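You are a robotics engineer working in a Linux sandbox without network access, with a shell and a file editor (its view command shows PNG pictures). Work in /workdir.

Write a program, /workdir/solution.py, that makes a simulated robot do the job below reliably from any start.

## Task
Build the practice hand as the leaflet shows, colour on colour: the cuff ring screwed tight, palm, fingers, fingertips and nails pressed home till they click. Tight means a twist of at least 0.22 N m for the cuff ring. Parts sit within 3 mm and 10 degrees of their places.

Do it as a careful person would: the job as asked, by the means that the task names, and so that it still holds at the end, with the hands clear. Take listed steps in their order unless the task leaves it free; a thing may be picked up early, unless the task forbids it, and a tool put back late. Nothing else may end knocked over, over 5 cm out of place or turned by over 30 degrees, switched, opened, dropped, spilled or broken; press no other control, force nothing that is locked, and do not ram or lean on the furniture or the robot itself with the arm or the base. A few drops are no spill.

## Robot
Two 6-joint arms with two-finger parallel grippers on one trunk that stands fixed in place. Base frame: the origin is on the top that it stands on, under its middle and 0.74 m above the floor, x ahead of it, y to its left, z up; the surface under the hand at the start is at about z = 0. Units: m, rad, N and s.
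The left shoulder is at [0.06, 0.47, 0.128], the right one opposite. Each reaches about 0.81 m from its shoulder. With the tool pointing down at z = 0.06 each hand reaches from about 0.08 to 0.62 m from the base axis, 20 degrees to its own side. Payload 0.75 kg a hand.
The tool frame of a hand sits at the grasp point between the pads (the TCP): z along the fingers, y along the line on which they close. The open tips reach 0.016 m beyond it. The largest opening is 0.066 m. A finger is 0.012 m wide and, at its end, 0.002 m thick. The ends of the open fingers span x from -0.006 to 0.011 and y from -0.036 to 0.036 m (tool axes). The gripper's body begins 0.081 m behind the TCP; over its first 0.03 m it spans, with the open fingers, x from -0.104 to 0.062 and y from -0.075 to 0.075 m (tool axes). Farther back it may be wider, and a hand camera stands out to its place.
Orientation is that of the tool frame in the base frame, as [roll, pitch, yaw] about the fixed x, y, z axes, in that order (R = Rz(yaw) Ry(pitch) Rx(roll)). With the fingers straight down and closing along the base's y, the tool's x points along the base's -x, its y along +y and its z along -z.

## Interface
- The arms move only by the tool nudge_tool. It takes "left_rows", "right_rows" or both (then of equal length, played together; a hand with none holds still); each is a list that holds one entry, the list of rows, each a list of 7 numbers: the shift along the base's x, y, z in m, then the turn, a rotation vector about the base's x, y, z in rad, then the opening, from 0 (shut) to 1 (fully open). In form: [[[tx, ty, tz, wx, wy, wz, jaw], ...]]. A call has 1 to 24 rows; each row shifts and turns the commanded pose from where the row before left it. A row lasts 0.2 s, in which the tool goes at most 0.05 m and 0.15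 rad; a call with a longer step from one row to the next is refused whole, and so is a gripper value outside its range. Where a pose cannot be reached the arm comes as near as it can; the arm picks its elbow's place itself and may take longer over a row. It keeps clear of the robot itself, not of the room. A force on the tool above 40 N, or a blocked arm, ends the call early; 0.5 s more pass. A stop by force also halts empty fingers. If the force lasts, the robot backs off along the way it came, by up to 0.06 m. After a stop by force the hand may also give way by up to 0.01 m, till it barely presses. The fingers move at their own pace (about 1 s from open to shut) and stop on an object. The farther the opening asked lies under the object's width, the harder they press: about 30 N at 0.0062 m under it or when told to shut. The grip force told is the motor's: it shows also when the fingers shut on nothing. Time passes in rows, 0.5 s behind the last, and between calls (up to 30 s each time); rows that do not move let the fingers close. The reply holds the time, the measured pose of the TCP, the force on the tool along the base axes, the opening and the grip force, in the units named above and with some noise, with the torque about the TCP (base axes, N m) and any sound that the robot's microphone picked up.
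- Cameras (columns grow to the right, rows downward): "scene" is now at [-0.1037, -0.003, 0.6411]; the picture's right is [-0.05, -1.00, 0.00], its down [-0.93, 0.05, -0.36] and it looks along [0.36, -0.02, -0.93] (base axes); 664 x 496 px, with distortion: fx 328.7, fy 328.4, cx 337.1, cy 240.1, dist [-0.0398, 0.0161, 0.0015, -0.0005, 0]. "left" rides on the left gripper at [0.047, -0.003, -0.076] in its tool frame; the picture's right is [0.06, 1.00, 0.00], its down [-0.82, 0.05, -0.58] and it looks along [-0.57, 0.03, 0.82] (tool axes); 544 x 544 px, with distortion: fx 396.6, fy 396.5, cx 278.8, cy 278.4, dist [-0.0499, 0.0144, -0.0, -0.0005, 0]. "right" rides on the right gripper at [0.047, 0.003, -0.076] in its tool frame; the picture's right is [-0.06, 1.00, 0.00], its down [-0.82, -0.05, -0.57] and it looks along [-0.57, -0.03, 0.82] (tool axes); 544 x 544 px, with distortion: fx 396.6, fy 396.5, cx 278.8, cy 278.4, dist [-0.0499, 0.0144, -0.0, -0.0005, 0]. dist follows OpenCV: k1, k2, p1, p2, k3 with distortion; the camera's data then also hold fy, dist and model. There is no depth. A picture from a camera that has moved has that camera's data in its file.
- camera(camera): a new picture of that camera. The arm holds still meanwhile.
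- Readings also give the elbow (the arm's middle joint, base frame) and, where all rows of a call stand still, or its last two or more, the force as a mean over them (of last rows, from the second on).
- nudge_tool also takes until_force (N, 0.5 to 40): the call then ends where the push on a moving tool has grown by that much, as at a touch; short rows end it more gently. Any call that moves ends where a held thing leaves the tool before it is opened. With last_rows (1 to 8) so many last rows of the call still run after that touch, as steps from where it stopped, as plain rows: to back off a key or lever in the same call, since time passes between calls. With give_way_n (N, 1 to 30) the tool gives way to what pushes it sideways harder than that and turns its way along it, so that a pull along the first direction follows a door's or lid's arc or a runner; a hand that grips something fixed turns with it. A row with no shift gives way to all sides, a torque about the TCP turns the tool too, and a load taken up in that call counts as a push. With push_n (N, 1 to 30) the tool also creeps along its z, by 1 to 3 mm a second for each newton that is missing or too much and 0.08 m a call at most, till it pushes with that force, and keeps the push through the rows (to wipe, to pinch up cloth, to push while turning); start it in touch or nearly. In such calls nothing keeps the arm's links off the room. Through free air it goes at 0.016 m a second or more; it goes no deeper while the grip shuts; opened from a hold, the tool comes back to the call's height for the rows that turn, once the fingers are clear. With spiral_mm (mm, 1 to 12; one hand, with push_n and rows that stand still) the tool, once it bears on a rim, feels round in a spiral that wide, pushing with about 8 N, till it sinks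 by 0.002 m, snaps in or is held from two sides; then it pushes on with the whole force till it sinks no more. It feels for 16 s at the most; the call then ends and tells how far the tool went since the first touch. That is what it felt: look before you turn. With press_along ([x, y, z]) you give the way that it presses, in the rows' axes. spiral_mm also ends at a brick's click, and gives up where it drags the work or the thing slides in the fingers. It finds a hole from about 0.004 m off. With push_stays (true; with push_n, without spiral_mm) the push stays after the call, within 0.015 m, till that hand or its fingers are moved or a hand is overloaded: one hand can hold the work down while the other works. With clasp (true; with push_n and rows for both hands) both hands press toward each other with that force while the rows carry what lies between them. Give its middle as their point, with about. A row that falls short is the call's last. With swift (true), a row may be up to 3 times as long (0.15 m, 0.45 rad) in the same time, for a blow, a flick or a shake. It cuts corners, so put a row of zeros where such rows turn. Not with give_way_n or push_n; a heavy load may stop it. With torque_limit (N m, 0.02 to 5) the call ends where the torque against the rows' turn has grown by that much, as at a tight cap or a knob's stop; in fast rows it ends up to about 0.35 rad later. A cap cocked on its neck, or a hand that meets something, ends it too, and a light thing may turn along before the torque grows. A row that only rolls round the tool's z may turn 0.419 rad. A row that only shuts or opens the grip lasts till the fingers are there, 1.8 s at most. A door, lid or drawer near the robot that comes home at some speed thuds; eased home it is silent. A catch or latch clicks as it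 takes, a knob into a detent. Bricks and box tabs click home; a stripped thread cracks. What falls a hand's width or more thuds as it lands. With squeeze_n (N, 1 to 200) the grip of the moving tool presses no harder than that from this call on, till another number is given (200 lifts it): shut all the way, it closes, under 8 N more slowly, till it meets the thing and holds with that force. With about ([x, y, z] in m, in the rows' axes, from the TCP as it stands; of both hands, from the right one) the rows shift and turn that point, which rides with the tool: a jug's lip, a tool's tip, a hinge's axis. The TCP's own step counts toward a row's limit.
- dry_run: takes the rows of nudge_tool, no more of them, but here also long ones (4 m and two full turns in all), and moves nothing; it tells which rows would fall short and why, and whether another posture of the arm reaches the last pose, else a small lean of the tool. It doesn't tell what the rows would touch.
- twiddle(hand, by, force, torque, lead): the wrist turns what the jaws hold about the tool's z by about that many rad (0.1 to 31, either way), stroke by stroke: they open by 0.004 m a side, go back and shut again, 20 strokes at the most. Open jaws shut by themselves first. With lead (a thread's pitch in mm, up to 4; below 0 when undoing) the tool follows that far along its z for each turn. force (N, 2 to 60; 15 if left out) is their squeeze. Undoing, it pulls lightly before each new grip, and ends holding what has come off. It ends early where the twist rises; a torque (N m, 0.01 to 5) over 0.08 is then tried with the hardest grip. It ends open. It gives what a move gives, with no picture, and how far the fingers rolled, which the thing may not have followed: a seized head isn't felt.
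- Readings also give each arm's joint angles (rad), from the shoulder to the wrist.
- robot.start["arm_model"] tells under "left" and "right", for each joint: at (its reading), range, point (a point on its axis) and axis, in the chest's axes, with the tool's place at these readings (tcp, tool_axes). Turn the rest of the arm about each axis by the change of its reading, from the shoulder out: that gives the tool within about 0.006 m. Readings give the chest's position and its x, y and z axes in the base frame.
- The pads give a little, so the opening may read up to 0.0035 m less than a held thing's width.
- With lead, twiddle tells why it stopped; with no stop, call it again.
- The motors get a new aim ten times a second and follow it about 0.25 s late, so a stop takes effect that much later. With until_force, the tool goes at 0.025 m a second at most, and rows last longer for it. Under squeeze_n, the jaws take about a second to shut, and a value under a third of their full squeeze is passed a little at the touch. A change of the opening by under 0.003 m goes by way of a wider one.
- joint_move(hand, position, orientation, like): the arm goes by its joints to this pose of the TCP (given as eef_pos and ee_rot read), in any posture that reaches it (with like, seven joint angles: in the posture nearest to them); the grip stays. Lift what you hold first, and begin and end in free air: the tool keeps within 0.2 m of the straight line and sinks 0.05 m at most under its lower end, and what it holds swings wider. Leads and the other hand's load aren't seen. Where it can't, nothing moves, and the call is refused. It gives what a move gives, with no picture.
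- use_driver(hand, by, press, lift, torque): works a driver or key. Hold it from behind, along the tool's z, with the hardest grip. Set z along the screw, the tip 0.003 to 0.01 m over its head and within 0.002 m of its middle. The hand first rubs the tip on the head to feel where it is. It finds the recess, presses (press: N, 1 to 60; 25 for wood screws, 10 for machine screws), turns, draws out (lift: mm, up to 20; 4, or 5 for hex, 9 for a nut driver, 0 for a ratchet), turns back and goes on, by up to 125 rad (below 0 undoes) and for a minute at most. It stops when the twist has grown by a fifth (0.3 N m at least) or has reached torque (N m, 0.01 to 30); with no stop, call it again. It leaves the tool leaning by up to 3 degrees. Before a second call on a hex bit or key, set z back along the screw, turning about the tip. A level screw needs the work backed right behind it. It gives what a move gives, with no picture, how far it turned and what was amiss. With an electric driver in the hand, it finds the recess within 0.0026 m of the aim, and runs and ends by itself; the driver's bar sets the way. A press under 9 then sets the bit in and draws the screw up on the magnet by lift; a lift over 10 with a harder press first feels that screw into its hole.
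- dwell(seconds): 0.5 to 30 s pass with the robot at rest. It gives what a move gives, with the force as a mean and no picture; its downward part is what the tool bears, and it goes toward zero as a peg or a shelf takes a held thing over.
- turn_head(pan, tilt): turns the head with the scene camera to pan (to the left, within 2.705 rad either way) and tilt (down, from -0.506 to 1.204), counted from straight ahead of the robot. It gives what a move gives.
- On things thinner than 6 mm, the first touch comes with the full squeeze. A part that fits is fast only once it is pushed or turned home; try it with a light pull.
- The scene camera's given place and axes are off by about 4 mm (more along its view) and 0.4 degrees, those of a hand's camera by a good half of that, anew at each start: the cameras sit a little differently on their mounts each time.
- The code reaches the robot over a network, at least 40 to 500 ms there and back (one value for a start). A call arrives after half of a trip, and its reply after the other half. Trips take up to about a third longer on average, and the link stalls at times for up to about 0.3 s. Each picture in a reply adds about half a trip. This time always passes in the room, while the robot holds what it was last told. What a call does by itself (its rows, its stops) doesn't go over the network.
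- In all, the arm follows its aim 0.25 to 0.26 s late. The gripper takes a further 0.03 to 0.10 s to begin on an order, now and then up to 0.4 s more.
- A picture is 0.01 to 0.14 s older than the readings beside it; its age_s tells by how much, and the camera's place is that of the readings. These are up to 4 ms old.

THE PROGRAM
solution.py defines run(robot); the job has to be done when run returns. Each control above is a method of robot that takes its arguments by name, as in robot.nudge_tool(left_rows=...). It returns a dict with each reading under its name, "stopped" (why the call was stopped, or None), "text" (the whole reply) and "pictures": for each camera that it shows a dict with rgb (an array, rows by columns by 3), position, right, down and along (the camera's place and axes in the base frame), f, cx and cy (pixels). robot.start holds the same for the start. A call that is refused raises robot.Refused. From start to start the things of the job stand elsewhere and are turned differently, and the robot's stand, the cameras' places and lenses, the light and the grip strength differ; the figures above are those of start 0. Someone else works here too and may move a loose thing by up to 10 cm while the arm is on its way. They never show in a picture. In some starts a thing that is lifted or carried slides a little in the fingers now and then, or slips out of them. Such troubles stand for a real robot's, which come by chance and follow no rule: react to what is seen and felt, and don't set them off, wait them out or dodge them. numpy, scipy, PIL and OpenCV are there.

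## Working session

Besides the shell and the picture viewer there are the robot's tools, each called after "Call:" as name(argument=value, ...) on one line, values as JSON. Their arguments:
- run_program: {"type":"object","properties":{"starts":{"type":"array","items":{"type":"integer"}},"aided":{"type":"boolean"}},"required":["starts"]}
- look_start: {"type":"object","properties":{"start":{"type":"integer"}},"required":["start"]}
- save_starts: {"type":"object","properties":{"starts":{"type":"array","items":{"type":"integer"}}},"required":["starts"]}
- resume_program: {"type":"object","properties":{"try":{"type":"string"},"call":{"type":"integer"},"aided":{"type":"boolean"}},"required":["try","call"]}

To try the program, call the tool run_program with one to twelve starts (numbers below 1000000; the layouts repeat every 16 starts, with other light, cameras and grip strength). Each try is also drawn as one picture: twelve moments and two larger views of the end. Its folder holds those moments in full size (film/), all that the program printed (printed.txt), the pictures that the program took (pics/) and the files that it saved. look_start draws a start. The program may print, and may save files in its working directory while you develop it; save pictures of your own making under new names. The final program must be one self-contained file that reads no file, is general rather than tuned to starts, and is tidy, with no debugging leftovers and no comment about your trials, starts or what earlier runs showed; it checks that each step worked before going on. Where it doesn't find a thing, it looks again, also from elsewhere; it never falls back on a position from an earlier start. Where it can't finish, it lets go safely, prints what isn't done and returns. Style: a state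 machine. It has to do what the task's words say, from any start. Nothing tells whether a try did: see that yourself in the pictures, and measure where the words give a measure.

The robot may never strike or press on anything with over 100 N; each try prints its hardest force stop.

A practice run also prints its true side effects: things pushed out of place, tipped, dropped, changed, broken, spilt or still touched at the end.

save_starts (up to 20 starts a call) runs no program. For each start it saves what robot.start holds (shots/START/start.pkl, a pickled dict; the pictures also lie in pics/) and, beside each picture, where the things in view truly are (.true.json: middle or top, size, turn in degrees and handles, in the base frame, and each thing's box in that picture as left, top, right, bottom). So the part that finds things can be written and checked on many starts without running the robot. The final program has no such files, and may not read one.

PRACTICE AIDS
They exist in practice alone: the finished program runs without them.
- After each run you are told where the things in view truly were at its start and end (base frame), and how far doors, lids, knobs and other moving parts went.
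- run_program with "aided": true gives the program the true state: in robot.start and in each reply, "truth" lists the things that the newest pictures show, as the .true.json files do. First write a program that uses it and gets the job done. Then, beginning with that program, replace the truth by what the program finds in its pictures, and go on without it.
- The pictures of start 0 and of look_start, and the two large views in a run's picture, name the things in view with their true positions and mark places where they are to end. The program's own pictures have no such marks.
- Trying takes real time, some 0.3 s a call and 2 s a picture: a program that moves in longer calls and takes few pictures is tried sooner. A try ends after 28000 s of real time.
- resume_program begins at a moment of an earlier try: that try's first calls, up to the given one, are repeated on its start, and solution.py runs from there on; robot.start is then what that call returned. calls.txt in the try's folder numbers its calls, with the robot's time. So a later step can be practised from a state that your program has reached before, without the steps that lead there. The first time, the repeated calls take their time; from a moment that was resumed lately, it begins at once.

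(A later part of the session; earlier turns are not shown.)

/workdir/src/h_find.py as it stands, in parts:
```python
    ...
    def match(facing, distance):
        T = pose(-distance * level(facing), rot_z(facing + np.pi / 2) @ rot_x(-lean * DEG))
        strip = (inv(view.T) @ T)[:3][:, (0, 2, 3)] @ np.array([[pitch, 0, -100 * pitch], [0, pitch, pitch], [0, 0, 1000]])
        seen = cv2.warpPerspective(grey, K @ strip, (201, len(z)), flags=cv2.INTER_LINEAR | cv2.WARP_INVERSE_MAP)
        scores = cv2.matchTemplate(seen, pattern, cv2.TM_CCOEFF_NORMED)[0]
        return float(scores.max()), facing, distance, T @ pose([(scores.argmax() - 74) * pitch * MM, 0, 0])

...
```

Call:
run_program(starts=[0,3,9,13], aided=true)

```text
start 0: the program ran to its end; ended at 792 s after 441 calls; force stops 0; side effects: none; picture: runs/035_start0/film.png
truly, at the start (base frame, m): practice hand base middle [0.161, -0.006, 0.019], turned 76.0 degrees; wrist piece middle [0.105, 0.125, 0.025], turned 120.0 degrees; cuff ring middle [0.31, -0.044, 0.008], turned 93.0 degrees; palm piece middle [0.065, -0.289, 0.055], turned -166.0 degrees; red-banded finger middle [0.054, 0.218, 0.019], turned 170.0 degrees; red-banded fingertip middle [0.148, 0.193, 0.018], turned -58.0 degrees; red nail tip middle [0.229, -0.234, 0.03], turned -88.0 degrees; yellow-banded finger middle [0.263, 0.134, 0.035], turned 67.0 degrees; yellow-banded fingertip middle [0.199, 0.234, 0.03], turned -155.0 degrees; yellow nail tip middle [0.232, -0.33, 0.03], turned -88.0 degrees; green-banded finger middle [0.35, 0.019, 0.027], turned 103.0 degrees; green-banded fingertip middle [0.348, 0.207, 0.022], turned 138.0 degrees; green nail tip middle [0.228, -0.186, 0.03], turned -88.0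 degrees; blue-banded finger middle [0.374, 0.389, 0.026], turned 104.0 degrees; blue-banded fingertip middle [0.351, 0.058, 0.021], turned 96.0 degrees; blue nail tip middle [0.226, -0.138, 0.03], turned -88.0 degrees
truly, at the end (base frame, m): practice hand base middle [0.161, -0.006, 0.019], turned 76.0 degrees; wrist piece middle [0.105, 0.125, 0.025], turned 120.0 degrees; cuff ring middle [0.31, -0.044, 0.008], turned 93.0 degrees; palm piece middle [0.065, -0.289, 0.055], turned -166.0 degrees; red-banded finger middle [0.054, 0.218, 0.019], turned 170.0 degrees; red-banded fingertip middle [0.148, 0.193, 0.018], turned -58.0 degrees; red nail tip middle [0.228, -0.234, 0.03], turned -88.0 degrees; yellow-banded finger middle [0.263, 0.134, 0.035], turned 67.0 degrees; yellow-banded fingertip middle [0.199, 0.234, 0.03], turned -155.0 degrees; yellow nail tip middle [0.231, -0.33, 0.03], turned -88.0 degrees; green-banded finger middle [0.35, 0.019, 0.027], turned 103.0 degrees; green-banded fingertip middle [0.348, 0.207, 0.022], turned 138.0 degrees; blue-banded finger middle [0.374, 0.389, 0.026], turned 104.0 degrees; blue-banded fingertip middle [0.351, 0.058, 0.021], turned 96.0 degrees; blue nail tip middle [0.226, -0.138, 0.03], turned -88.0 degrees; purple-banded finger middle [0.342, 0.321, 0.02], turned -160.0 degrees
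stopped seated 0 owed 0 tight False {'the purple nail 2': 1, 'the purple nail 6': 1, 'the purple nail 10': 1, 'the purple nail 11': 1, 'the purple nail 12': 1, 'the purple nail 13': 1} 441 calls 953 s

start 3: the program ran to its end; ended at 745 s after 441 calls; force stops 0; side effects: none; picture: runs/035_start3/film.png
truly, at the start (base frame, m): practice hand base middle [0.272, 0.008, 0.019], turned -141.0 degrees; wrist piece middle [0.145, 0.127, 0.025], turned 6.0 degrees; cuff ring middle [0.156, -0.235, 0.008], turned 127.0 degrees; palm piece middle [0.228, -0.476, 0.055], turned 117.0 degrees; red-banded finger middle [0.469, 0.326, 0.019], turned -142.0 degrees; red-banded fingertip middle [0.354, 0.22, 0.018], turned 85.0 degrees; red nail tip middle [0.229, -0.23, 0.03], turned -90.0 degrees; yellow-banded finger middle [0.018, 0.294, 0.025], turned -117.0 degrees; yellow-banded fingertip middle [-0.004, 0.186, 0.02], turned 48.0 degrees; yellow nail tip middle [0.23, -0.326, 0.03], turned -90.0 degrees; green-banded finger middle [0.339, 0.259, 0.009], turned 83.0 degrees; green-banded fingertip middle [0.105, 0.256, 0.022], turned 88.0 degrees; green nail tip middle [0.23, -0.182, 0.03], turned -90.0 degrees; blue-banded finger middle [0.362, 0.408, 0.026], turned -139.0 degrees; blue-banded fingertip middle [0.283, 0.421, 0.021], turned -31.0 degrees; blue nail tip middle [0.23, -0.134, 0.03], turned -90.0 degrees
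truly, at the end (base frame, m): practice hand base middle [0.272, 0.008, 0.019], turned -141.0 degrees; wrist piece middle [0.145, 0.127, 0.025], turned 6.0 degrees; cuff ring middle [0.156, -0.235, 0.008], turned 127.0 degrees; palm piece middle [0.228, -0.476, 0.055], turned 117.0 degrees; red-banded finger middle [0.469, 0.326, 0.019], turned -142.0 degrees; red-banded fingertip middle [0.354, 0.22, 0.018], turned 85.0 degrees; red nail tip middle [0.228, -0.23, 0.03], turned -90.0 degrees; yellow-banded finger middle [0.018, 0.294, 0.025], turned -117.0 degrees; yellow-banded fingertip middle [-0.004, 0.186, 0.02], turned 48.0 degrees; yellow nail tip middle [0.229, -0.326, 0.03], turned -90.0 degrees; green-banded finger middle [0.339, 0.259, 0.009], turned 83.0 degrees; green-banded fingertip middle [0.105, 0.256, 0.022], turned 88.0 degrees; green nail tip middle [0.229, -0.182, 0.03], turned -90.0 degrees; blue-banded finger middle [0.362, 0.408, 0.026], turned -139.0 degrees; blue-banded fingertip middle [0.283, 0.421, 0.021], turned -31.0 degrees; blue nail tip middle [0.229, -0.134, 0.03], turned -90.0 degrees
stopped seated 0 owed 0 tight False {'the purple nail 2': 1, 'the purple nail 6': 1, 'the purple nail 8': 1, 'the purple nail 10': 1, 'the purple nail 11': 1, 'the purple nail 13': 1} 441 calls 902 s

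start 9: the program ran to its end; ended at 725 s after 441 calls; force stops 0; side effects: none; picture: runs/035_start9/film.png
truly, at the start (base frame, m): practice hand base middle [0.195, -0.003, 0.019], turned 180.0 degrees; wrist piece middle [0.34, -0.045, 0.025], turned -81.0 degrees; cuff ring middle [0.091, -0.22, 0.008], turned -178.0 degrees; palm piece middle [0.321, -0.241, 0.055], turned 39.0 degrees; red-banded finger middle [0.358, 0.074, 0.019], turned 80.0 degrees; red-banded fingertip middle [0.437, 0.331, 0.018], turned -159.0 degrees; red nail tip middle [0.203, -0.23, 0.03], turned -81.0 degrees; yellow-banded finger middle [0.325, 0.234, 0.025], turned -90.0 degrees; yellow-banded fingertip middle [0.335, 0.392, 0.02], turned -135.0 degrees; yellow nail tip middle [0.217, -0.325, 0.03], turned -81.0 degrees; green-banded finger middle [0.003, 0.111, 0.027], turned -86.0 degrees; green-banded fingertip middle [0.153, 0.129, 0.022], turned -80.0 degrees; green nail tip middle [0.196, -0.183, 0.03], turned -81.0 degrees; blue-banded finger middle [0.127, 0.288, 0.026], turned 88.0 degrees; blue-banded fingertip middle [0.215, 0.357, 0.03], turned 145.0 degrees; blue nail tip middle [0.189, -0.135, 0.03], turned -81.0 degrees
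truly, at the end (base frame, m): practice hand base middle [0.195, -0.003, 0.019], turned 180.0 degrees; wrist piece middle [0.34, -0.045, 0.025], turned -81.0 degrees; cuff ring middle [0.091, -0.22, 0.008], turned -178.0 degrees; palm piece middle [0.321, -0.241, 0.055], turned 39.0 degrees; red-banded finger middle [0.358, 0.074, 0.019], turned 80.0 degrees; red nail tip middle [0.2, -0.232, 0.03], turned -82.0 degrees; yellow-banded finger middle [0.325, 0.234, 0.025], turned -90.0 degrees; yellow-banded fingertip middle [0.335, 0.392, 0.02], turned -135.0 degrees; yellow nail tip middle [0.317, 0.036, 0.003], turned -60.0 degrees; green-banded finger middle [0.003, 0.111, 0.027], turned -86.0 degrees; green-banded fingertip middle [0.153, 0.129, 0.022], turned -80.0 degrees; green nail tip middle [0.194, -0.185, 0.03], turned -82.0 degrees; blue-banded finger middle [0.127, 0.288, 0.026], turned 88.0 degrees; blue-banded fingertip middle [0.215, 0.357, 0.03], turned 145.0 degrees; blue nail tip middle [0.187, -0.137, 0.03], turned -82.0 degrees; purple-banded finger middle [0.066, 0.153, 0.02], turned -165.0 degrees
stopped seated 0 owed 0 tight False {'the purple nail 2': 1, 'the purple nail 5': 1, 'the purple nail 6': 0.5, 'the purple nail 7': 1, 'the yellow nail 10': 1, 'the yellow nail 11': 1, 'the yellow nail 12': 1} 441 calls 907 s

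start 13: the program ran to its end; ended at 841 s after 441 calls; force stops 0; side effects: none; picture: runs/035_start13/film.png
truly, at the start (base frame, m): practice hand base middle [0.224, 0.016, 0.019], turned 167.0 degrees; wrist piece middle [0.269, 0.457, 0.025], turned -34.0 degrees; cuff ring middle [-0.007, -0.17, 0.008], turned 152.0 degrees; palm piece middle [0.25, -0.321, 0.065], turned -169.0 degrees; red-banded finger middle [0.145, 0.13, 0.019], turned 134.0 degrees; red-banded fingertip middle [0.18, 0.247, 0.028], turned -180.0 degrees; red nail tip middle [0.173, -0.242, 0.03], turned -95.0 degrees; yellow-banded finger middle [0.186, 0.368, 0.035], turned 95.0 degrees; yellow-banded fingertip middle [0.001, 0.327, 0.02], turned 51.0 degrees; yellow nail tip middle [0.164, -0.338, 0.03], turned -95.0 degrees; green-banded finger middle [0.212, 0.303, 0.037], turned -73.0 degrees; green-banded fingertip middle [-0.006, 0.259, 0.022], turned -28.0 degrees; green nail tip middle [0.178, -0.195, 0.03], turned -95.0 degrees; blue-banded finger middle [0.065, 0.088, 0.026], turned -31.0 degrees; blue-banded fingertip middle [0.069, 0.037, 0.021], turned 76.0 degrees; blue nail tip middle [0.182, -0.147, 0.03], turned -95.0 degrees
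truly, at the end (base frame, m): practice hand base middle [0.224, 0.016, 0.019], turned 167.0 degrees; wrist piece middle [0.269, 0.457, 0.025], turned -34.0 degrees; cuff ring middle [-0.007, -0.17, 0.008], turned 152.0 degrees; palm piece middle [0.249, -0.321, 0.065], turned -169.0 degrees; red-banded finger middle [0.145, 0.13, 0.019], turned 134.0 degrees; red-banded fingertip middle [0.18, 0.247, 0.028], turned -180.0 degrees; red nail tip middle [0.172, -0.244, 0.03], turned -95.0 degrees; yellow-banded finger middle [0.186, 0.368, 0.035], turned 95.0 degrees; yellow-banded fingertip middle [0.001, 0.327, 0.02], turned 51.0 degrees; yellow nail tip middle [0.164, -0.339, 0.03], turned -95.0 degrees; green-banded finger middle [0.212, 0.303, 0.037], turned -73.0 degrees; green-banded fingertip middle [-0.006, 0.259, 0.022], turned -28.0 degrees; green nail tip middle [0.176, -0.196, 0.03], turned -95.0 degrees; blue-banded finger middle [0.065, 0.088, 0.026], turned -31.0 degrees; blue-banded fingertip middle [0.069, 0.037, 0.021], turned 76.0 degrees; blue nail tip middle [0.106, -0.197, 0.003], turned -30.0 degrees
stopped seated 0 owed 0 tight False {'the purple nail 1': 2, 'the blue nail 3': 1, 'the blue nail 4': 1, 'the blue nail 6': 1, 'the blue nail 8': 1, 'the blue nail 9': 1, 'the blue nail 10': 1, 'the blue nail 11': 1, 'the blue nail 13': 1} 441 calls 983 s
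```

```bash
cd /workdir; cat > t2.py <<'EOF'
import re,glob,sys
for f in sorted(glob.glob(f'runs/{sys.argv[1]}*/log.txt')):
    print(f); cur=None
    for l in open(f):
        l=l.rstrip().replace(', ',',')
        if l.startswith('TRY'):
            if cur: print(cur)
            cur=l[4:]; n=0
        elif cur:
            if m:=re.match(r'    touch_ground (.*)',l): cur+=' G'+m[1]
            elif m:=re.match(r'    grip (\d+) (w\S+)',l): cur+=' %s:%s'%(m[1],m[2])
            elif m:=re.match(r'    soft (.*)',l): cur+=' soft:'+m[1]
            elif m:=re.match(r'    lift (\w+) in hand (.*)',l): cur+=' LIFT '+m[1][0]+m[2]
            elif l.startswith('the ') : cur+=' !'+l.split(': ')[1][-22:]
            elif l.startswith('DROP'): cur+=' DROP'
            elif 'SLID' in l: cur+=l
    print(cur)
EOF
python3 t2.py 035
```

```text
runs/035_start0/log.txt
purple nail up L-90 dz -0.007 soft False z 3 !il is not where it was
purple nail up L-90 dz -0.007 soft False z 3 G[-0.2,0.3,1.0,-0.1,0.1,0.1] low 0.9 140:w11.6 LIFT T[-0.9,0.1,-1.7,0.1,0.2,0.5] w11.9 DROP
purple nail up L90 dz -0.007 soft False z 3 G[0.2,0.1,2.9,0.0,0.0,0.0] low 0.3 171:w12.0 LIFT T[-0.3,0.0,-3.6,-0.6,0.1,-0.7] w12.0 DROP
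purple nail down L-90 dz 0.0 soft True z 3 G[-0.2,-0.0,3.5,-0.1,-0.3,0.1] low -0.3 soft:w12.6 201:w11.9 LIFT T[-0.8,-2.4,-3.5,-1.1,0.1,9.8] w11.9 DROP
purple nail down L-90 dz 0.0 soft True z 4 G[-0.5,-1.5,2.1,-0.6,0.2,-0.1] low -0.2 soft:w12.3 234:w11.6 LIFT T[-2.2,1.1,-2.4,0.5,-0.4,-3.4] w12.5
purple nail down L90 dz 0.0 soft False z 3 G[0.3,-0.6,3.3,-0.0,-0.0,-0.3] low -0.4 264:w11.3 LIFT T[0.7,-0.1,-3.6,-0.7,-0.2,-0.9] w11.3 DROP
purple nail up L-90 dz 0.0 soft False z 2 G[0.1,-0.6,3.4,-0.0,-0.0,-0.1] low -0.4 296:w11.8 LIFT T[-1.6,2.1,-3.7,0.9,-0.5,-7.6] w11.8 DROP
purple nail up L-90 dz -0.007 soft True z 3 G[-0.0,-0.6,4.0,-0.1,0.1,-0.0] low 0.3 soft:w12.6 328:w12.0 LIFT T[0.3,0.1,-4.3,-0.7,0.3,0.2] w12.0 DROP
purple nail up L-90 dz -0.007 soft False z 2 G[0.6,0.5,3.7,0.2,0.1,-0.1] low -0.3 361:w12.0 LIFT T[1.4,0.3,-3.4,-0.0,0.7,-1.2] w12.0
purple nail up L68 dz -0.007 soft False z 3 G[0.2,0.1,2.0,-0.2,-0.3,0.1] low 0.1 ! right arm was stopped
purple nail up L90 dz 0.0 soft False z 3 !il is not where it was
purple nail up L-90 dz -0.007 soft True z 4 G[0.5,-0.8,3.0,-0.1,-0.2,-0.1] low 0.2 soft:w12.5 419:w11.9 LIFT T[-0.3,0.2,-4.2,-0.1,-3.1,-0.8] w11.8
purple nail up L90 dz -0.007 soft True z 3
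runs/035_start13/log.txt
blue nail up L62 dz 0.0 soft False z 3 G[0.2,-1.0,2.2,-0.4,-0.0,-0.2] low -1.1 152:w0.0 !il is not where it was
blue nail up L90 dz -0.007 soft True z 3 G[-0.2,0.1,5.0,-0.2,0.1,-0.1] low -1.7 soft:w13.6 178:w12.9 LIFT T[-0.2,0.1,-5.0,0.1,0.5,0.2] w12.9
blue nail up L-90 dz -0.007 soft False z 3 G[-0.7,-0.2,4.9,-0.1,0.1,-0.2] low -1.4 206:w12.9 LIFT T[-0.3,0.1,-4.2,-0.7,1.5,0.1] w12.9 DROP
blue nail up L-90 dz -0.007 soft True z 1 !il is not where it was
blue nail up L90 dz -0.007 soft False z 2 G[-0.3,-0.2,3.7,0.2,-0.0,0.1] low -1.6 263:w12.9 LIFT T[0.8,-0.1,-3.6,-0.2,-1.7,-0.6] w12.9 DROP
blue nail up L68 dz -0.007 soft True z 2 G[-0.5,-0.5,2.1,-0.2,0.0,0.1] low -1.8 soft:w11.2 ! right arm was stopped
blue nail up L90 dz 0.0 soft False z 1 G[-0.1,0.3,2.5,0.1,0.1,0.1] low -1.4 310:w12.6 LIFT T[0.3,0.1,-2.5,0.0,-0.4,0.3] w12.6
blue nail up L90 dz 0.0 soft False z 3 G[-0.2,0.3,2.8,-0.3,0.1,0.0] low -1.3 337:w12.6 LIFT T[0.8,-2.2,-2.2,-0.1,-0.8,-8.4] w12.6
blue nail up L90 dz -0.007 soft False z 3 G[0.9,-0.1,4.2,-0.2,-0.0,0.1] low -1.3 363:w12.9 LIFT T[1.5,0.1,-3.5,0.3,-2.2,0.3] w12.9
blue nail up L90 dz -0.007 soft True z 3 G[-0.3,-0.6,3.8,-0.3,0.0,0.1] low -1.0 soft:w14.0 390:w12.9 LIFT T[1.5,0.1,-3.6,0.9,-2.5,0.4] w12.6 DROP
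blue nail up L-90 dz 0.0 soft True z 2 G[-0.5,-0.4,3.2,-0.1,0.4,-0.4] low -1.3 soft:w13.6 422:w12.6 LIFT T[-1.6,2.1,-3.1,1.1,1.1,-7.9] w12.6
blue nail up L90 dz 0.0 soft True z 3
runs/035_start3/log.txt
purple nail up L-90 dz -0.007 soft False z 3 G[-0.0,-0.5,5.0,-0.1,-0.1,0.1] low -1.3 110:w12.0 LIFT T[0.2,0.0,-4.6,-0.2,-0.1,0.2] w12.0
purple nail up L-90 dz -0.007 soft False z 3 G[0.1,0.1,4.0,0.1,0.1,-0.1] low -0.7 135:w12.0 LIFT T[0.3,-0.1,-3.8,-0.6,0.8,0.8] w12.0 DROP
purple nail up L-90 dz -0.007 soft False z 2 G[-0.3,0.8,3.9,0.1,0.2,0.5] low -0.8 168:w12.0 LIFT T[0.6,-0.1,-3.4,0.0,0.9,0.4] w12.0 DROP
purple nail down L90 dz 0.0 soft True z 3 G[-0.4,-0.1,4.0,0.1,-0.1,-0.2] low -0.5 soft:w12.5 202:w11.8 LIFT T[0.3,-1.1,-3.9,-1.1,-0.2,-4.2] w11.8 DROP
purple nail down L-90 dz 0.0 soft True z 3 G[-0.2,-0.1,2.8,-0.2,0.2,0.1] low -0.5 soft:w16.5 236:w2.3 !il is not where it was
purple nail down L90 dz 0.0 soft False z 2 G[-0.1,-0.0,1.5,-0.1,0.1,-0.1] low -0.2 255:w11.8 LIFT T[0.7,0.6,-3.0,0.9,-1.2,2.4] w11.8 DROP
purple nail down L90 dz 0.0 soft False z 2 G[-0.1,-0.8,3.6,-0.1,-0.0,0.0] low -0.2 286:w2.3 !il is not where it was
purple nail down L90 dz -0.007 soft True z 3 G[0.5,-0.5,3.7,0.0,0.0,0.3] low -0.3 soft:w12.5 305:w12.2 LIFT T[0.6,0.0,-4.4,-0.1,0.3,-0.1] w12.2 DROP
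purple nail down L90 dz -0.007 soft False z 3 G[-0.1,-0.3,3.9,-0.2,0.0,-0.0] low -0.3 339:w11.8 LIFT T[0.2,-0.1,-4.1,-0.2,-0.5,-0.2] w11.8
purple nail down L90 dz -0.007 soft False z 3 G[0.3,-0.6,4.7,-0.0,0.2,0.1] low -0.9 364:w11.6 LIFT T[0.7,-0.1,-4.8,-2.1,0.2,-2.8] w11.6
purple nail down L-90 dz 0.0 soft False z 3 G[-0.5,-0.2,4.1,0.1,0.0,0.1] low -0.6 390:w11.6 LIFT T[-0.7,-1.2,-4.3,0.7,0.3,4.8] w11.6 DROP
purple nail down L-90 dz -0.007 soft True z 3 G[-0.3,-0.7,2.3,-0.3,0.1,0.0] low -0.3 soft:w12.7 425:w12.2 LIFT T[-0.9,0.2,-2.6,-0.8,-0.9,-1.2] w12.2
purple nail down L-90 dz -0.007 soft True z 3
runs/035_start9/log.txt
purple nail up L-90 dz -0.007 soft False z 3 G[-0.1,-0.4,5.1,-0.1,0.1,-0.0] low -1.8 118:w12.2 LIFT T[0.9,-0.0,-4.6,0.4,1.1,0.3] w12.2
purple nail up L-90 dz -0.007 soft False z 3 G[-0.4,-0.4,4.5,-0.0,0.0,0.0] low -1.2 146:w12.2 LIFT T[-0.1,0.0,-4.3,1.0,1.0,-0.2] w12.2 DROP
purple nail down L90 dz -0.007 soft False z 3 G[-0.8,-0.7,3.5,-0.1,0.4,-0.1] low -1.0 177:w12.2 LIFT T[0.7,0.3,-4.1,0.1,0.3,1.6] w12.2 DROP
purple nail up L68 dz 0.0 soft True z 4 G[-0.0,-0.6,2.4,-0.3,0.0,-0.2] low -0.4 soft:w0.0 209:w0.0 !il is not where it was
purple nail up L-62 dz 0.0 soft True z 3
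purple nail up L-62 dz 0.0 soft False z 5 G[-0.5,0.9,2.3,0.3,0.1,-0.2] low 0.2 230:w0.8 !il is not where it was 262:w2.7 LIFT T[0.1,-1.1,-0.5,1.5,0.2,-3.1] w2.7 DROP
yellow nail down L90 dz 0.0 soft False z 3 G[0.0,-0.5,5.4,-0.2,-0.1,-0.1] low -0.9 296:w12.5 LIFT T[0.3,-0.9,-5.6,1.3,-0.8,-3.3] w12.5 DROP
yellow nail down L-90 dz -0.007 soft False z 3 G[0.0,0.2,2.8,-0.1,-0.1,0.0] low -0.1 331:w13.3 LIFT T[-0.7,0.2,-4.0,0.8,0.3,-1.2] w13.3
yellow nail down L-90 dz 0.0 soft True z 4 G[-0.7,0.6,3.3,0.1,0.1,-0.2] low -0.0 soft:w13.3 362:w12.5 LIFT T[0.9,0.0,-4.7,-0.1,1.4,-0.5] w12.5
yellow nail down L90 dz -0.007 soft False z 3 G[-0.2,1.2,2.6,0.1,-0.0,0.1] low 0.0 390:w4.6 !il is not where it was
yellow nail down L-90 dz -0.007 soft False z 3 G[-0.5,1.3,2.4,0.1,0.1,0.0] low 0.1 410:w13.3 LIFT T[-1.2,-0.4,-3.0,-1.9,-0.2,2.2] w13.3 DROP
yellow nail down L-90 dz 0.0 soft False z 2
```

```bash
cd /workdir; for s in 0 13; do grep -B7 -A0 "not where it was" runs/035_start$s/log.txt | grep -v "^#\|grip\|touch_g" | cut -c1-130 | awk '{a[NR]=$0} /not where/{print a[NR-3]; print a[NR-2]; print a[NR-1]; print; print "--"}' | head -24; done; python3 lg.py 035_start9 205 265 | cut -c1-140;  python3 lg.py 035_start13 75 130 | cut -c1-140
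```

```text
  look 104 r ok |purple nail m0.74 n92 d[-0.0, 0.0, 0.0, 0.1, -0.1, 0.1]
  look 106 r FAIL |purple nail m0.00 n108 d[-0.0, 0.0, -0.0, -0.0, 0.0, -0.0]
  look 106 r FAIL |purple nail m0.00 n107 d[-0.0, 0.0, -0.0, -0.0, 0.0, -0.0]
the purple nail 2: the purple nail is not where it was
--
TRY purple nail up L90 dz 0.0 soft False z 3
  look 395 l FAIL |purple nail m0.19 n97 d[-0.0, -0.0, -0.0, -0.0, -0.0, -0.0]
  look 395 l FAIL |purple nail m0.19 n98 d[-0.0, -0.0, -0.0, -0.0, -0.0, -0.0]
the purple nail 12: the purple nail is not where it was
--
  look 145 r ok |blue nail m0.80 n91 d[0.0, -0.0, -0.0, 0.2, 0.0, 0.0]
  look 147 r ok |blue nail m0.77 n111 d[0.5, -0.6, -0.1, 0.5, 0.2, -0.0]
    settle 150 [-0.2, 0.3, -0.5]
the blue nail 3: the blue nail is not where it was
--
  look 229 r ok |blue nail m0.78 n89 d[0.0, -0.1, -0.3, -0.1, 0.3, -0.1]
  look 231 r FAIL |blue nail m0.00 n106 d[-0.0, 0.0, 0.0, 0.0, -0.0, 0.0]
  look 231 r FAIL |blue nail m0.00 n110 d[-0.0, 0.0, 0.0, 0.0, -0.0, 0.0]
the blue nail 6: the blue nail is not where it was
--
    touch_ground [0,-0.6,2.4,-0.3,0,-0.2] low -0.4
    soft w0
the purple nail 5: the purple nail is not where it was
#209 RECOVER the purple nail 5
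TRY purple nail up L-62 dz 0 soft True z 3
#216 APPROACH the purple nail 6 l 30.1 L-62 b270 ->(0.14,0.33)
  look 219 l FAIL |purple nail m0.23 n77
TRY purple nail up L-62 dz 0 soft False z 5
#219 APPROACH the purple nail 7 l 19.2 L-62 b270 ->(0.25,0.09)
    touch_ground [-0.5,0.9,2.3,0.3,0.1,-0.2] low 0.2
the purple nail 7: the purple nail is not where it was
#230 RECOVER the purple nail 7
  look 239 r FAIL |purple nail m0.08 n92
  look 241 r FAIL |purple nail m0.09 n103
  look 243 r FAIL |purple nail m0.09 n96
#253 APPROACH the yellow nail 8 r 0.1 L16 b0 ->(0.08,-0.12)
    lift True in hand [0.1,-1.1,-0.5,1.5,0.2,-3.1] w2.7
DROP
#84 APPROACH the purple nail 1 r 0.2 L16 b0 ->(0.11,-0.16)
    lift True in hand [0.4,-1.2,1.1,2.2,0.2,-0.5] w1.8
the purple nail 1: the right arm does not reach there
#97 RECOVER the purple nail 1
    lower 107 off [0.2,0.9,0,0.1,0.2,0] F [-1,0,12] w1.8
    let_go no truth
#112 APPROACH the blue nail 2 r 0.1 L16 b180 ->(0.11,-0.16)
    lift True in hand [0.3,1.4,0.2,-2.4,-0.1,1.9] w2.4
DROP
#127 RECOVER the blue nail 2
```

```bash
cd /workdir && ls && wc -l src/*.py
```

```text
__pycache__
an.py
ba.pkl
ba2.py
build.py
dev.py
dim.json
dim0.py
e1.py
ed.py
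ex_drop.py
ex_edge.py
ex_nail.py
head.txt
leaflets.pkl
lg.py
lib0.py
lv.py
mont.py
old
ov.py
pics
rec.py
runs
shots
size_head.txt
solution.py
src
st.py
start0
t.py
t2.py
ta.py
th.py
tp.py
tpalm.py
ts.py
v
    96 src/a_geo.py
   246 src/b_shape.py
   308 src/c_see.py
   309 src/d_arm.py
   237 src/e_world.py
   239 src/f_space.py
   362 src/g_plan.py
   279 src/h_find.py
    83 src/i_move.py
   254 src/j_survey.py
   374 src/k_work.py
   207 src/l_job.py
  2994 total
```

```bash
cd /workdir && cat head.txt src/a_geo.py src/b_shape.py
```

```text
"""Builds the practice hand: wrist, cuff ring, palm, fingers, fingertips and nails, colour on colour.

The parts are found by fitting models of their shapes to the pictures. One filter holds their poses
together with the arms' own errors, so every look also calibrates the arm that takes it. The job
itself is the state machine Job at the end of this file.
"""
import re
from collections import Counter, namedtuple
from enum import Enum
from functools import lru_cache

import cv2
import numpy as np
from scipy.linalg import block_diag
from scipy.sparse.csgraph import dijkstra
from scipy.spatial import ConvexHull
from scipy.spatial.transform import Rotation

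MM = 0.001
DEG = np.pi / 180
UP = np.array([0.0, 0.0, 1.0])


# ---------------------------------------------------------------- geometry

def rot(vector):
    return cv2.Rodrigues(np.asarray(vector, float))[0]


def rotvec(matrix):
    return Rotation.from_matrix(matrix).as_rotvec()


def rot_about(axis, angle):
    i, j = (axis + 1) % 3, (axis + 2) % 3
    R = np.zeros(np.shape(angle) + (3, 3))
    R[..., axis, axis] = 1
    R[..., i, i] = R[..., j, j] = np.cos(angle)
    R[..., j, i], R[..., i, j] = np.sin(angle), -np.sin(angle)
    return R


def rot_x(angle):
    return rot_about(0, angle)


def rot_y(angle):
    return rot_about(1, angle)


def rot_z(angle):
    return rot_about(2, angle)


def pose(position=(0, 0, 0), turn=np.eye(3)):
    """One pose, or many."""
    T = np.zeros(np.broadcast_shapes(np.shape(position)[:-1], turn.shape[:-2]) + (4, 4))
    T[..., :3, :3], T[..., :3, 3], T[..., 3, 3] = turn, position, 1
    return T


def inv(T):
    return pose(-T[:3, :3].T @ T[:3, 3], T[:3, :3].T)


def carry(T, points):
    points = np.asarray(points, float)
    return points @ np.swapaxes(T[..., :3, :3], -1, -2) + (T[:3, 3] if T.ndim == 2 else T[..., None, :3, 3])


def shifted(T, by):
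    return pose(T[..., :3, 3] + by, T[..., :3, :3])


def nudged(T, step):
    """T shifted by step[:3] and turned by step[3:] about its own origin."""
    return pose(T[:3, 3] + step[:3], rot(step[3:]) @ T[:3, :3])


def gap(A, B):
    """The step that takes B to A."""
    return np.r_[A[:3, 3] - B[:3, 3], rotvec(A[:3, :3] @ B[:3, :3].T)]


def norm(v):
    return np.linalg.norm(v, axis=-1)


def wrap(a):
    return (a + np.pi) % (2 * np.pi) - np.pi


def heading(v):
    return np.arctan2(v[1], v[0])


def level(a):
    return np.array([np.cos(a), np.sin(a), 0.0])


def tilt_of(T):
    return np.arccos(np.clip(T[2, 2], -1, 1))
# ---------------------------------------------------------------- shapes of the parts (mm)
# A part's frame: origin under its socket, z up, the thumb toward -x, the nails toward -y.

ANY, SKIN, WHITE, DARK, METAL, HOLE, RED, YELLOW, GREEN, BLUE, PURPLE, GOLD, JAW = range(13)
COLOURS = ("red", "yellow", "green", "blue", "purple")
PAINT = dict(zip(COLOURS, (RED, YELLOW, GREEN, BLUE, PURPLE)))


class Shape:
    """A stack of convex slabs and flat faces. Pieces of one surface have no edge between them.
    For keeping clear of it there are coarser blocks: middle, half sizes and the corners' radius."""

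    def __init__(self):
        self.chunks, self.pieces, self.blocks, self.count, self.surfaces = [], [], [], 0, 0

    def block(self, rings, rounded):
        first = 0
        for k in range(1, len(rings)):
            if k == len(rings) - 1 or abs(rings[k][0, 2] - rings[first][0, 2]) >= 14:
                points = np.concatenate(rings[first:k + 1]) * MM
                half = np.ptp(points, axis=0) / 2
                self.blocks.append(np.r_[points.min(0) + half, half, half[:2].min() * rounded])
                first = k

    def surface(self):
        self.surfaces += 1
        return self.surfaces

    def add(self, points, stuff, surface=None, normal=(0, 0, 0), height=None, trust=1.0, ahead=0.0):
        points = np.asarray(points, float) * MM
        height = points[:, 2].mean() if height is None else height * MM
        self.chunks.append(points)
        self.pieces.append((self.count, self.count + len(points), stuff,
                            surface or self.surface(), height, trust, ahead * MM, *normal))
        self.count += len(points)

    def loft(self, rings, stuff, cap=None, trust=1.0):
        surface = self.surface()
        self.block(rings, 1)
        for low, high in zip(rings, rings[1:]):
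            self.add(np.r_[low, high], stuff, surface, trust=trust)
        if cap is not None:
            self.add(rings[-1], cap, normal=UP, trust=trust)

    def prism(self, rings, stuff, trust=1.0):
        """A loft of few corners (counterclockwise), with an edge round every face."""
        self.block(rings, 0)
        for low, high in zip(rings, rings[1:]):
            for a in range(len(low)):
                quad = np.array([low[a - 1], low[a], high[a], high[a - 1]])
                self.add(quad, stuff, normal=np.cross(quad[1] - quad[0], quad[3] - quad[0]),
                         height=rings[-1][0, 2], trust=trust)
        self.add(rings[-1], stuff, normal=UP, trust=trust)

    def peg(self, x, y, z, size):
        wide, narrow, deep, high, bevel = size
        self.prism([key(x, y, z, wide, narrow, deep), key(x, y, z + high - bevel, wide, narrow, deep),
                    key(x, y, z + high, wide - 2.4 * bevel, narrow - 1.6 * bevel, deep - 2 * bevel)], WHITE)

    def socket(self, rim, stuff, size):
        self.add(rim, stuff, normal=-UP)
        self.add(key(0, 0, -0.02, size[0] + 2, size[1] + 1.6, size[2] + 1.6), ANY, normal=-UP, trust=0.5)

    def done(self):
        self.points = np.concatenate(self.chunks)
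        table = np.array(self.pieces, float)
        self.start, self.end, self.stuff, self.surface_of = table[:, :4].T.astype(int)
        (self.height, self.trust, self.ahead), self.normal = table[:, 4:7].T, table[:, 7:]
        self.low, self.high = self.points.min(0), self.points.max(0)
        self.middle = (self.low + self.high) / 2
        self.blocks = np.array(self.blocks)
        return self


def oval(z, rx, ry=None, x=0.0, y=0.0, corners=40):
    a = np.arange(corners) * 2 * np.pi / corners
    swell = 1 + (np.pi / corners) ** 2 / 3
    ry = rx if ry is None else ry
    return np.c_[x + swell * rx * np.cos(a), y + swell * ry * np.sin(a), np.full(corners, z)]


def key(x, y, z, wide, narrow, deep):
    return np.array([[x - wide / 2, y - deep / 2, z], [x + wide / 2, y - deep / 2, z],
                     [x + narrow / 2, y + deep / 2, z], [x - narrow / 2, y + deep / 2, z]])


def box(x, y, z, wide, deep):
    return key(x, y, z, wide, wide, deep)


def base_shape(covered):
    radius, high, boss, top = DIM["base"]
    s = Shape()
    s.loft([oval(0, radius, corners=90), oval(high, radius, corners=90)], DARK, DARK)
    s.loft([oval(high, boss), oval(top, boss)], ANY, trust=0.1)
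    s.add(oval(top, boss, corners=60), METAL, normal=UP)
    if "wrist" not in covered:
        s.peg(0, 0, top, DIM["base peg"])
    return s.done()


def wrist_shape(covered):
    flange, thick, rx0, ry0, rx1, ry1, rx2, ry2, top = DIM["wrist"]
    s = Shape()
    s.loft([oval(0, flange), oval(thick, flange)], SKIN, SKIN)
    s.socket(oval(0, flange), SKIN, DIM["base peg"])
    at = np.linspace(0, 1, 7)
    rx, ry = (np.polyval(np.polyfit([0, 0.5, 1], r, 2), at) for r in ((rx0, rx1, rx2), (ry0, ry1, ry2)))
    s.loft([oval(thick + (top - thick) * t, a, b) for t, a, b in zip(at, rx, ry)], SKIN, SKIN)
    if not covered:
        s.peg(0, 0, top, DIM["wrist peg"])
    return s.done()


def ring_shape(covered):
    grip, grip_high, outer, inner, high = DIM["ring"]
    s = Shape()
    s.loft([oval(0, grip, corners=60), oval(grip_high, grip, corners=60),
            oval(high, outer, corners=60)], GOLD, GOLD)
    s.add(oval(high + 0.02, inner, corners=60), ANY, normal=UP)
    return s.done()


def palm_shape(covered):
    s = Shape()
    for limb in ("palm body", "palm thumb"):
        rings = [oval(z, (x1 - x0) / 2, ry, (x0 + x1) / 2) for z, x0, x1, ry in DIM[limb]]
        s.loft(rings, SKIN, trust=0.08)
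        if limb == "palm body":
            s.socket(rings[0], SKIN, DIM["wrist peg"])
    for colour in COLOURS:
        x, z, radius = DIM[colour + " stub"]
        band = z - DIM["band"][0]
        s.loft([oval(band - d, radius, x=x) for d in (8, 4, 0)], SKIN, trust=0.1)
        s.loft([oval(band, radius, x=x), oval(z, radius, x=x)], PAINT[colour], PAINT[colour])
        if colour + " finger" not in covered:
            s.peg(x, 0, z, DIM["peg"])
    return s.done()


def finger_shape(colour, covered):
    foot, head, bend, top = DIM[colour + " finger"]
    band = DIM["band"][1]
    s = Shape()
    s.loft([oval(0, foot), oval(band, foot)], PAINT[colour])
    s.socket(oval(0, foot), PAINT[colour], DIM["peg"])
    rings = [oval(band, foot)]
    for t, wide, share, deep in DIM["finger profile"]:
        radius = foot + (head - foot) * t
        rings.append(oval(band + (top - band) * t, radius * wide, radius * deep, bend * share))
    s.loft(rings + [oval(top, head, x=bend)], SKIN, SKIN)
    if not covered:
        s.peg(bend, 0, top, DIM["peg"])
    return s.done()


def tip_shape(colour, covered):
    foot, radius, shelf, top, cut, slot = DIM[colour + " tip"]
    band = DIM["band"][1]
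    dome, belly, slot_wide, slot_deep = DIM["tip"]
    s = Shape()
    s.loft([oval(0, foot), oval(band, foot)], PAINT[colour])
    s.socket(oval(0, foot), PAINT[colour], DIM["peg"])
    rings = [oval(band + (shelf - band) * t, foot + (radius - foot) * t + belly * 4 * t * (1 - t))
             for t in np.linspace(0, 1, 6)]
    surface, flat = s.surface(), s.surface()
    s.block([rings[0], rings[-1]], 1)
    for low, high in zip(rings, rings[1:]):
        s.add(np.r_[low, high], SKIN, surface)
    s.add(rings[-1], SKIN, normal=UP)
    if not covered:
        s.add(box(0, -slot, shelf + 0.02, slot_wide, slot_deep), HOLE, normal=UP)
    neck = top - dome * radius
    steps = [(shelf, radius), ((shelf + neck) / 2, radius)]
    steps += [(neck + dome * radius * np.sin(a), radius * np.cos(a)) for a in np.arange(0, 85, 12) * DEG]
    rings = [np.maximum(oval(z, r), [-99, -cut, 0]) for z, r in steps]
    s.block(rings[:4], 0.8)
    s.block(rings[3:], 1)
    chords = [box(0, -cut, z, 2 * np.sqrt(max(r * r - cut * cut, 0)), 0) for z, r in steps]
    for k in range(len(steps) - 1):
        s.add(np.r_[rings[k], rings[k + 1], chords[k], chords[k + 1]], SKIN, surface)
        if k < 8:
            s.add(np.r_[chords[k], chords[k + 1]], SKIN, flat, normal=(0, -1, 0),
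                  height=(steps[k][0] + steps[k + 1][0]) / 2 + 0.01)
    return s.done()


def nail_shape(colour, covered):
    """Its origin is the middle of the tab's root."""
    wide, front = DIM[colour + " nail"]
    back, curve = DIM["nail"]
    s = Shape()
    if not covered:
        tab_wide, deep, long, bevel = DIM["tab"]
        s.prism([box(0, 0, -long, tab_wide - 2 * bevel, deep - 0.6), box(0, 0, bevel - long, tab_wide, deep),
                 box(0, 0, 0, tab_wide, deep)], SKIN)

    def arc(z, half, y):
        x = np.linspace(-1, 1, 9) * half
        return np.c_[x, y - front + x * x / (curve * wide), np.full(9, z)]

    arcs = [arc(z, share * wide / 2, y) for z, share, y in DIM["nail profile"]]
    shell, skin = s.surface(), s.surface()
    s.block([arcs[0], np.concatenate(arcs)], 0.5)
    for low, high in zip(arcs, arcs[1:]):
        s.add(np.r_[low, high, low + (0, 0.8, 0), high + (0, 0.8, 0)], PAINT[colour], shell)
    backing = np.concatenate([box(0, back - 0.7, z, share * wide, 1.4) for z, share in DIM["backing"]])
    for side in (-1, 1):
        s.add(backing, SKIN, skin, normal=(0, side, 0), trust=0.7, ahead=8 * side)
    return s.done()


def board_shape(nails):
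    long, wide, high = DIM["board"]
    s = Shape()
    s.prism([box(0, 0, z, long, wide - 2.7 * nails) for z in (0, high)], DARK, trust=0.25)
    if nails:
        pitch, row, top = DIM["nail board"]
        block_wide, block_deep, aside, slot_wide, slot_deep = DIM["nail block"]
        for k in range(-2, 3):
            s.prism([box(k * pitch, row + aside, z, block_wide, block_deep) for z in (high, top)], WHITE)
            s.add(box(k * pitch, row, top + 0.02, slot_wide, slot_deep), HOLE, normal=UP)
        s.peg(*DIM["palm peg"][:2], high, DIM["palm peg"][2:])
    else:
        pitch, row = DIM["finger board"]
        for k in range(-2, 3):
            for y in (-row, row):
                s.peg(k * pitch, y, high, DIM["board peg"])
    return s.done()


def leaflet_shape():
    wide, high, lean = DIM["leaflet"]
    s = Shape()
    s.prism([box(0, 4, z, wide, 8) for z in (0, high)], WHITE, trust=0)
    return s.done()


def jaws_shape(width):
    """Both gripper fingers in the tool's frame."""
    s = Shape()
    for side in (-1, 1):
        rings = [np.array([[x, side * (width / MM / 2 + y), z] for x in (x0, x1) for y in (inner, outer)])
                 for z, x0, x1, inner, outer in DIM["jaw"]]
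        s.loft(rings, JAW)
    return s.done()
```

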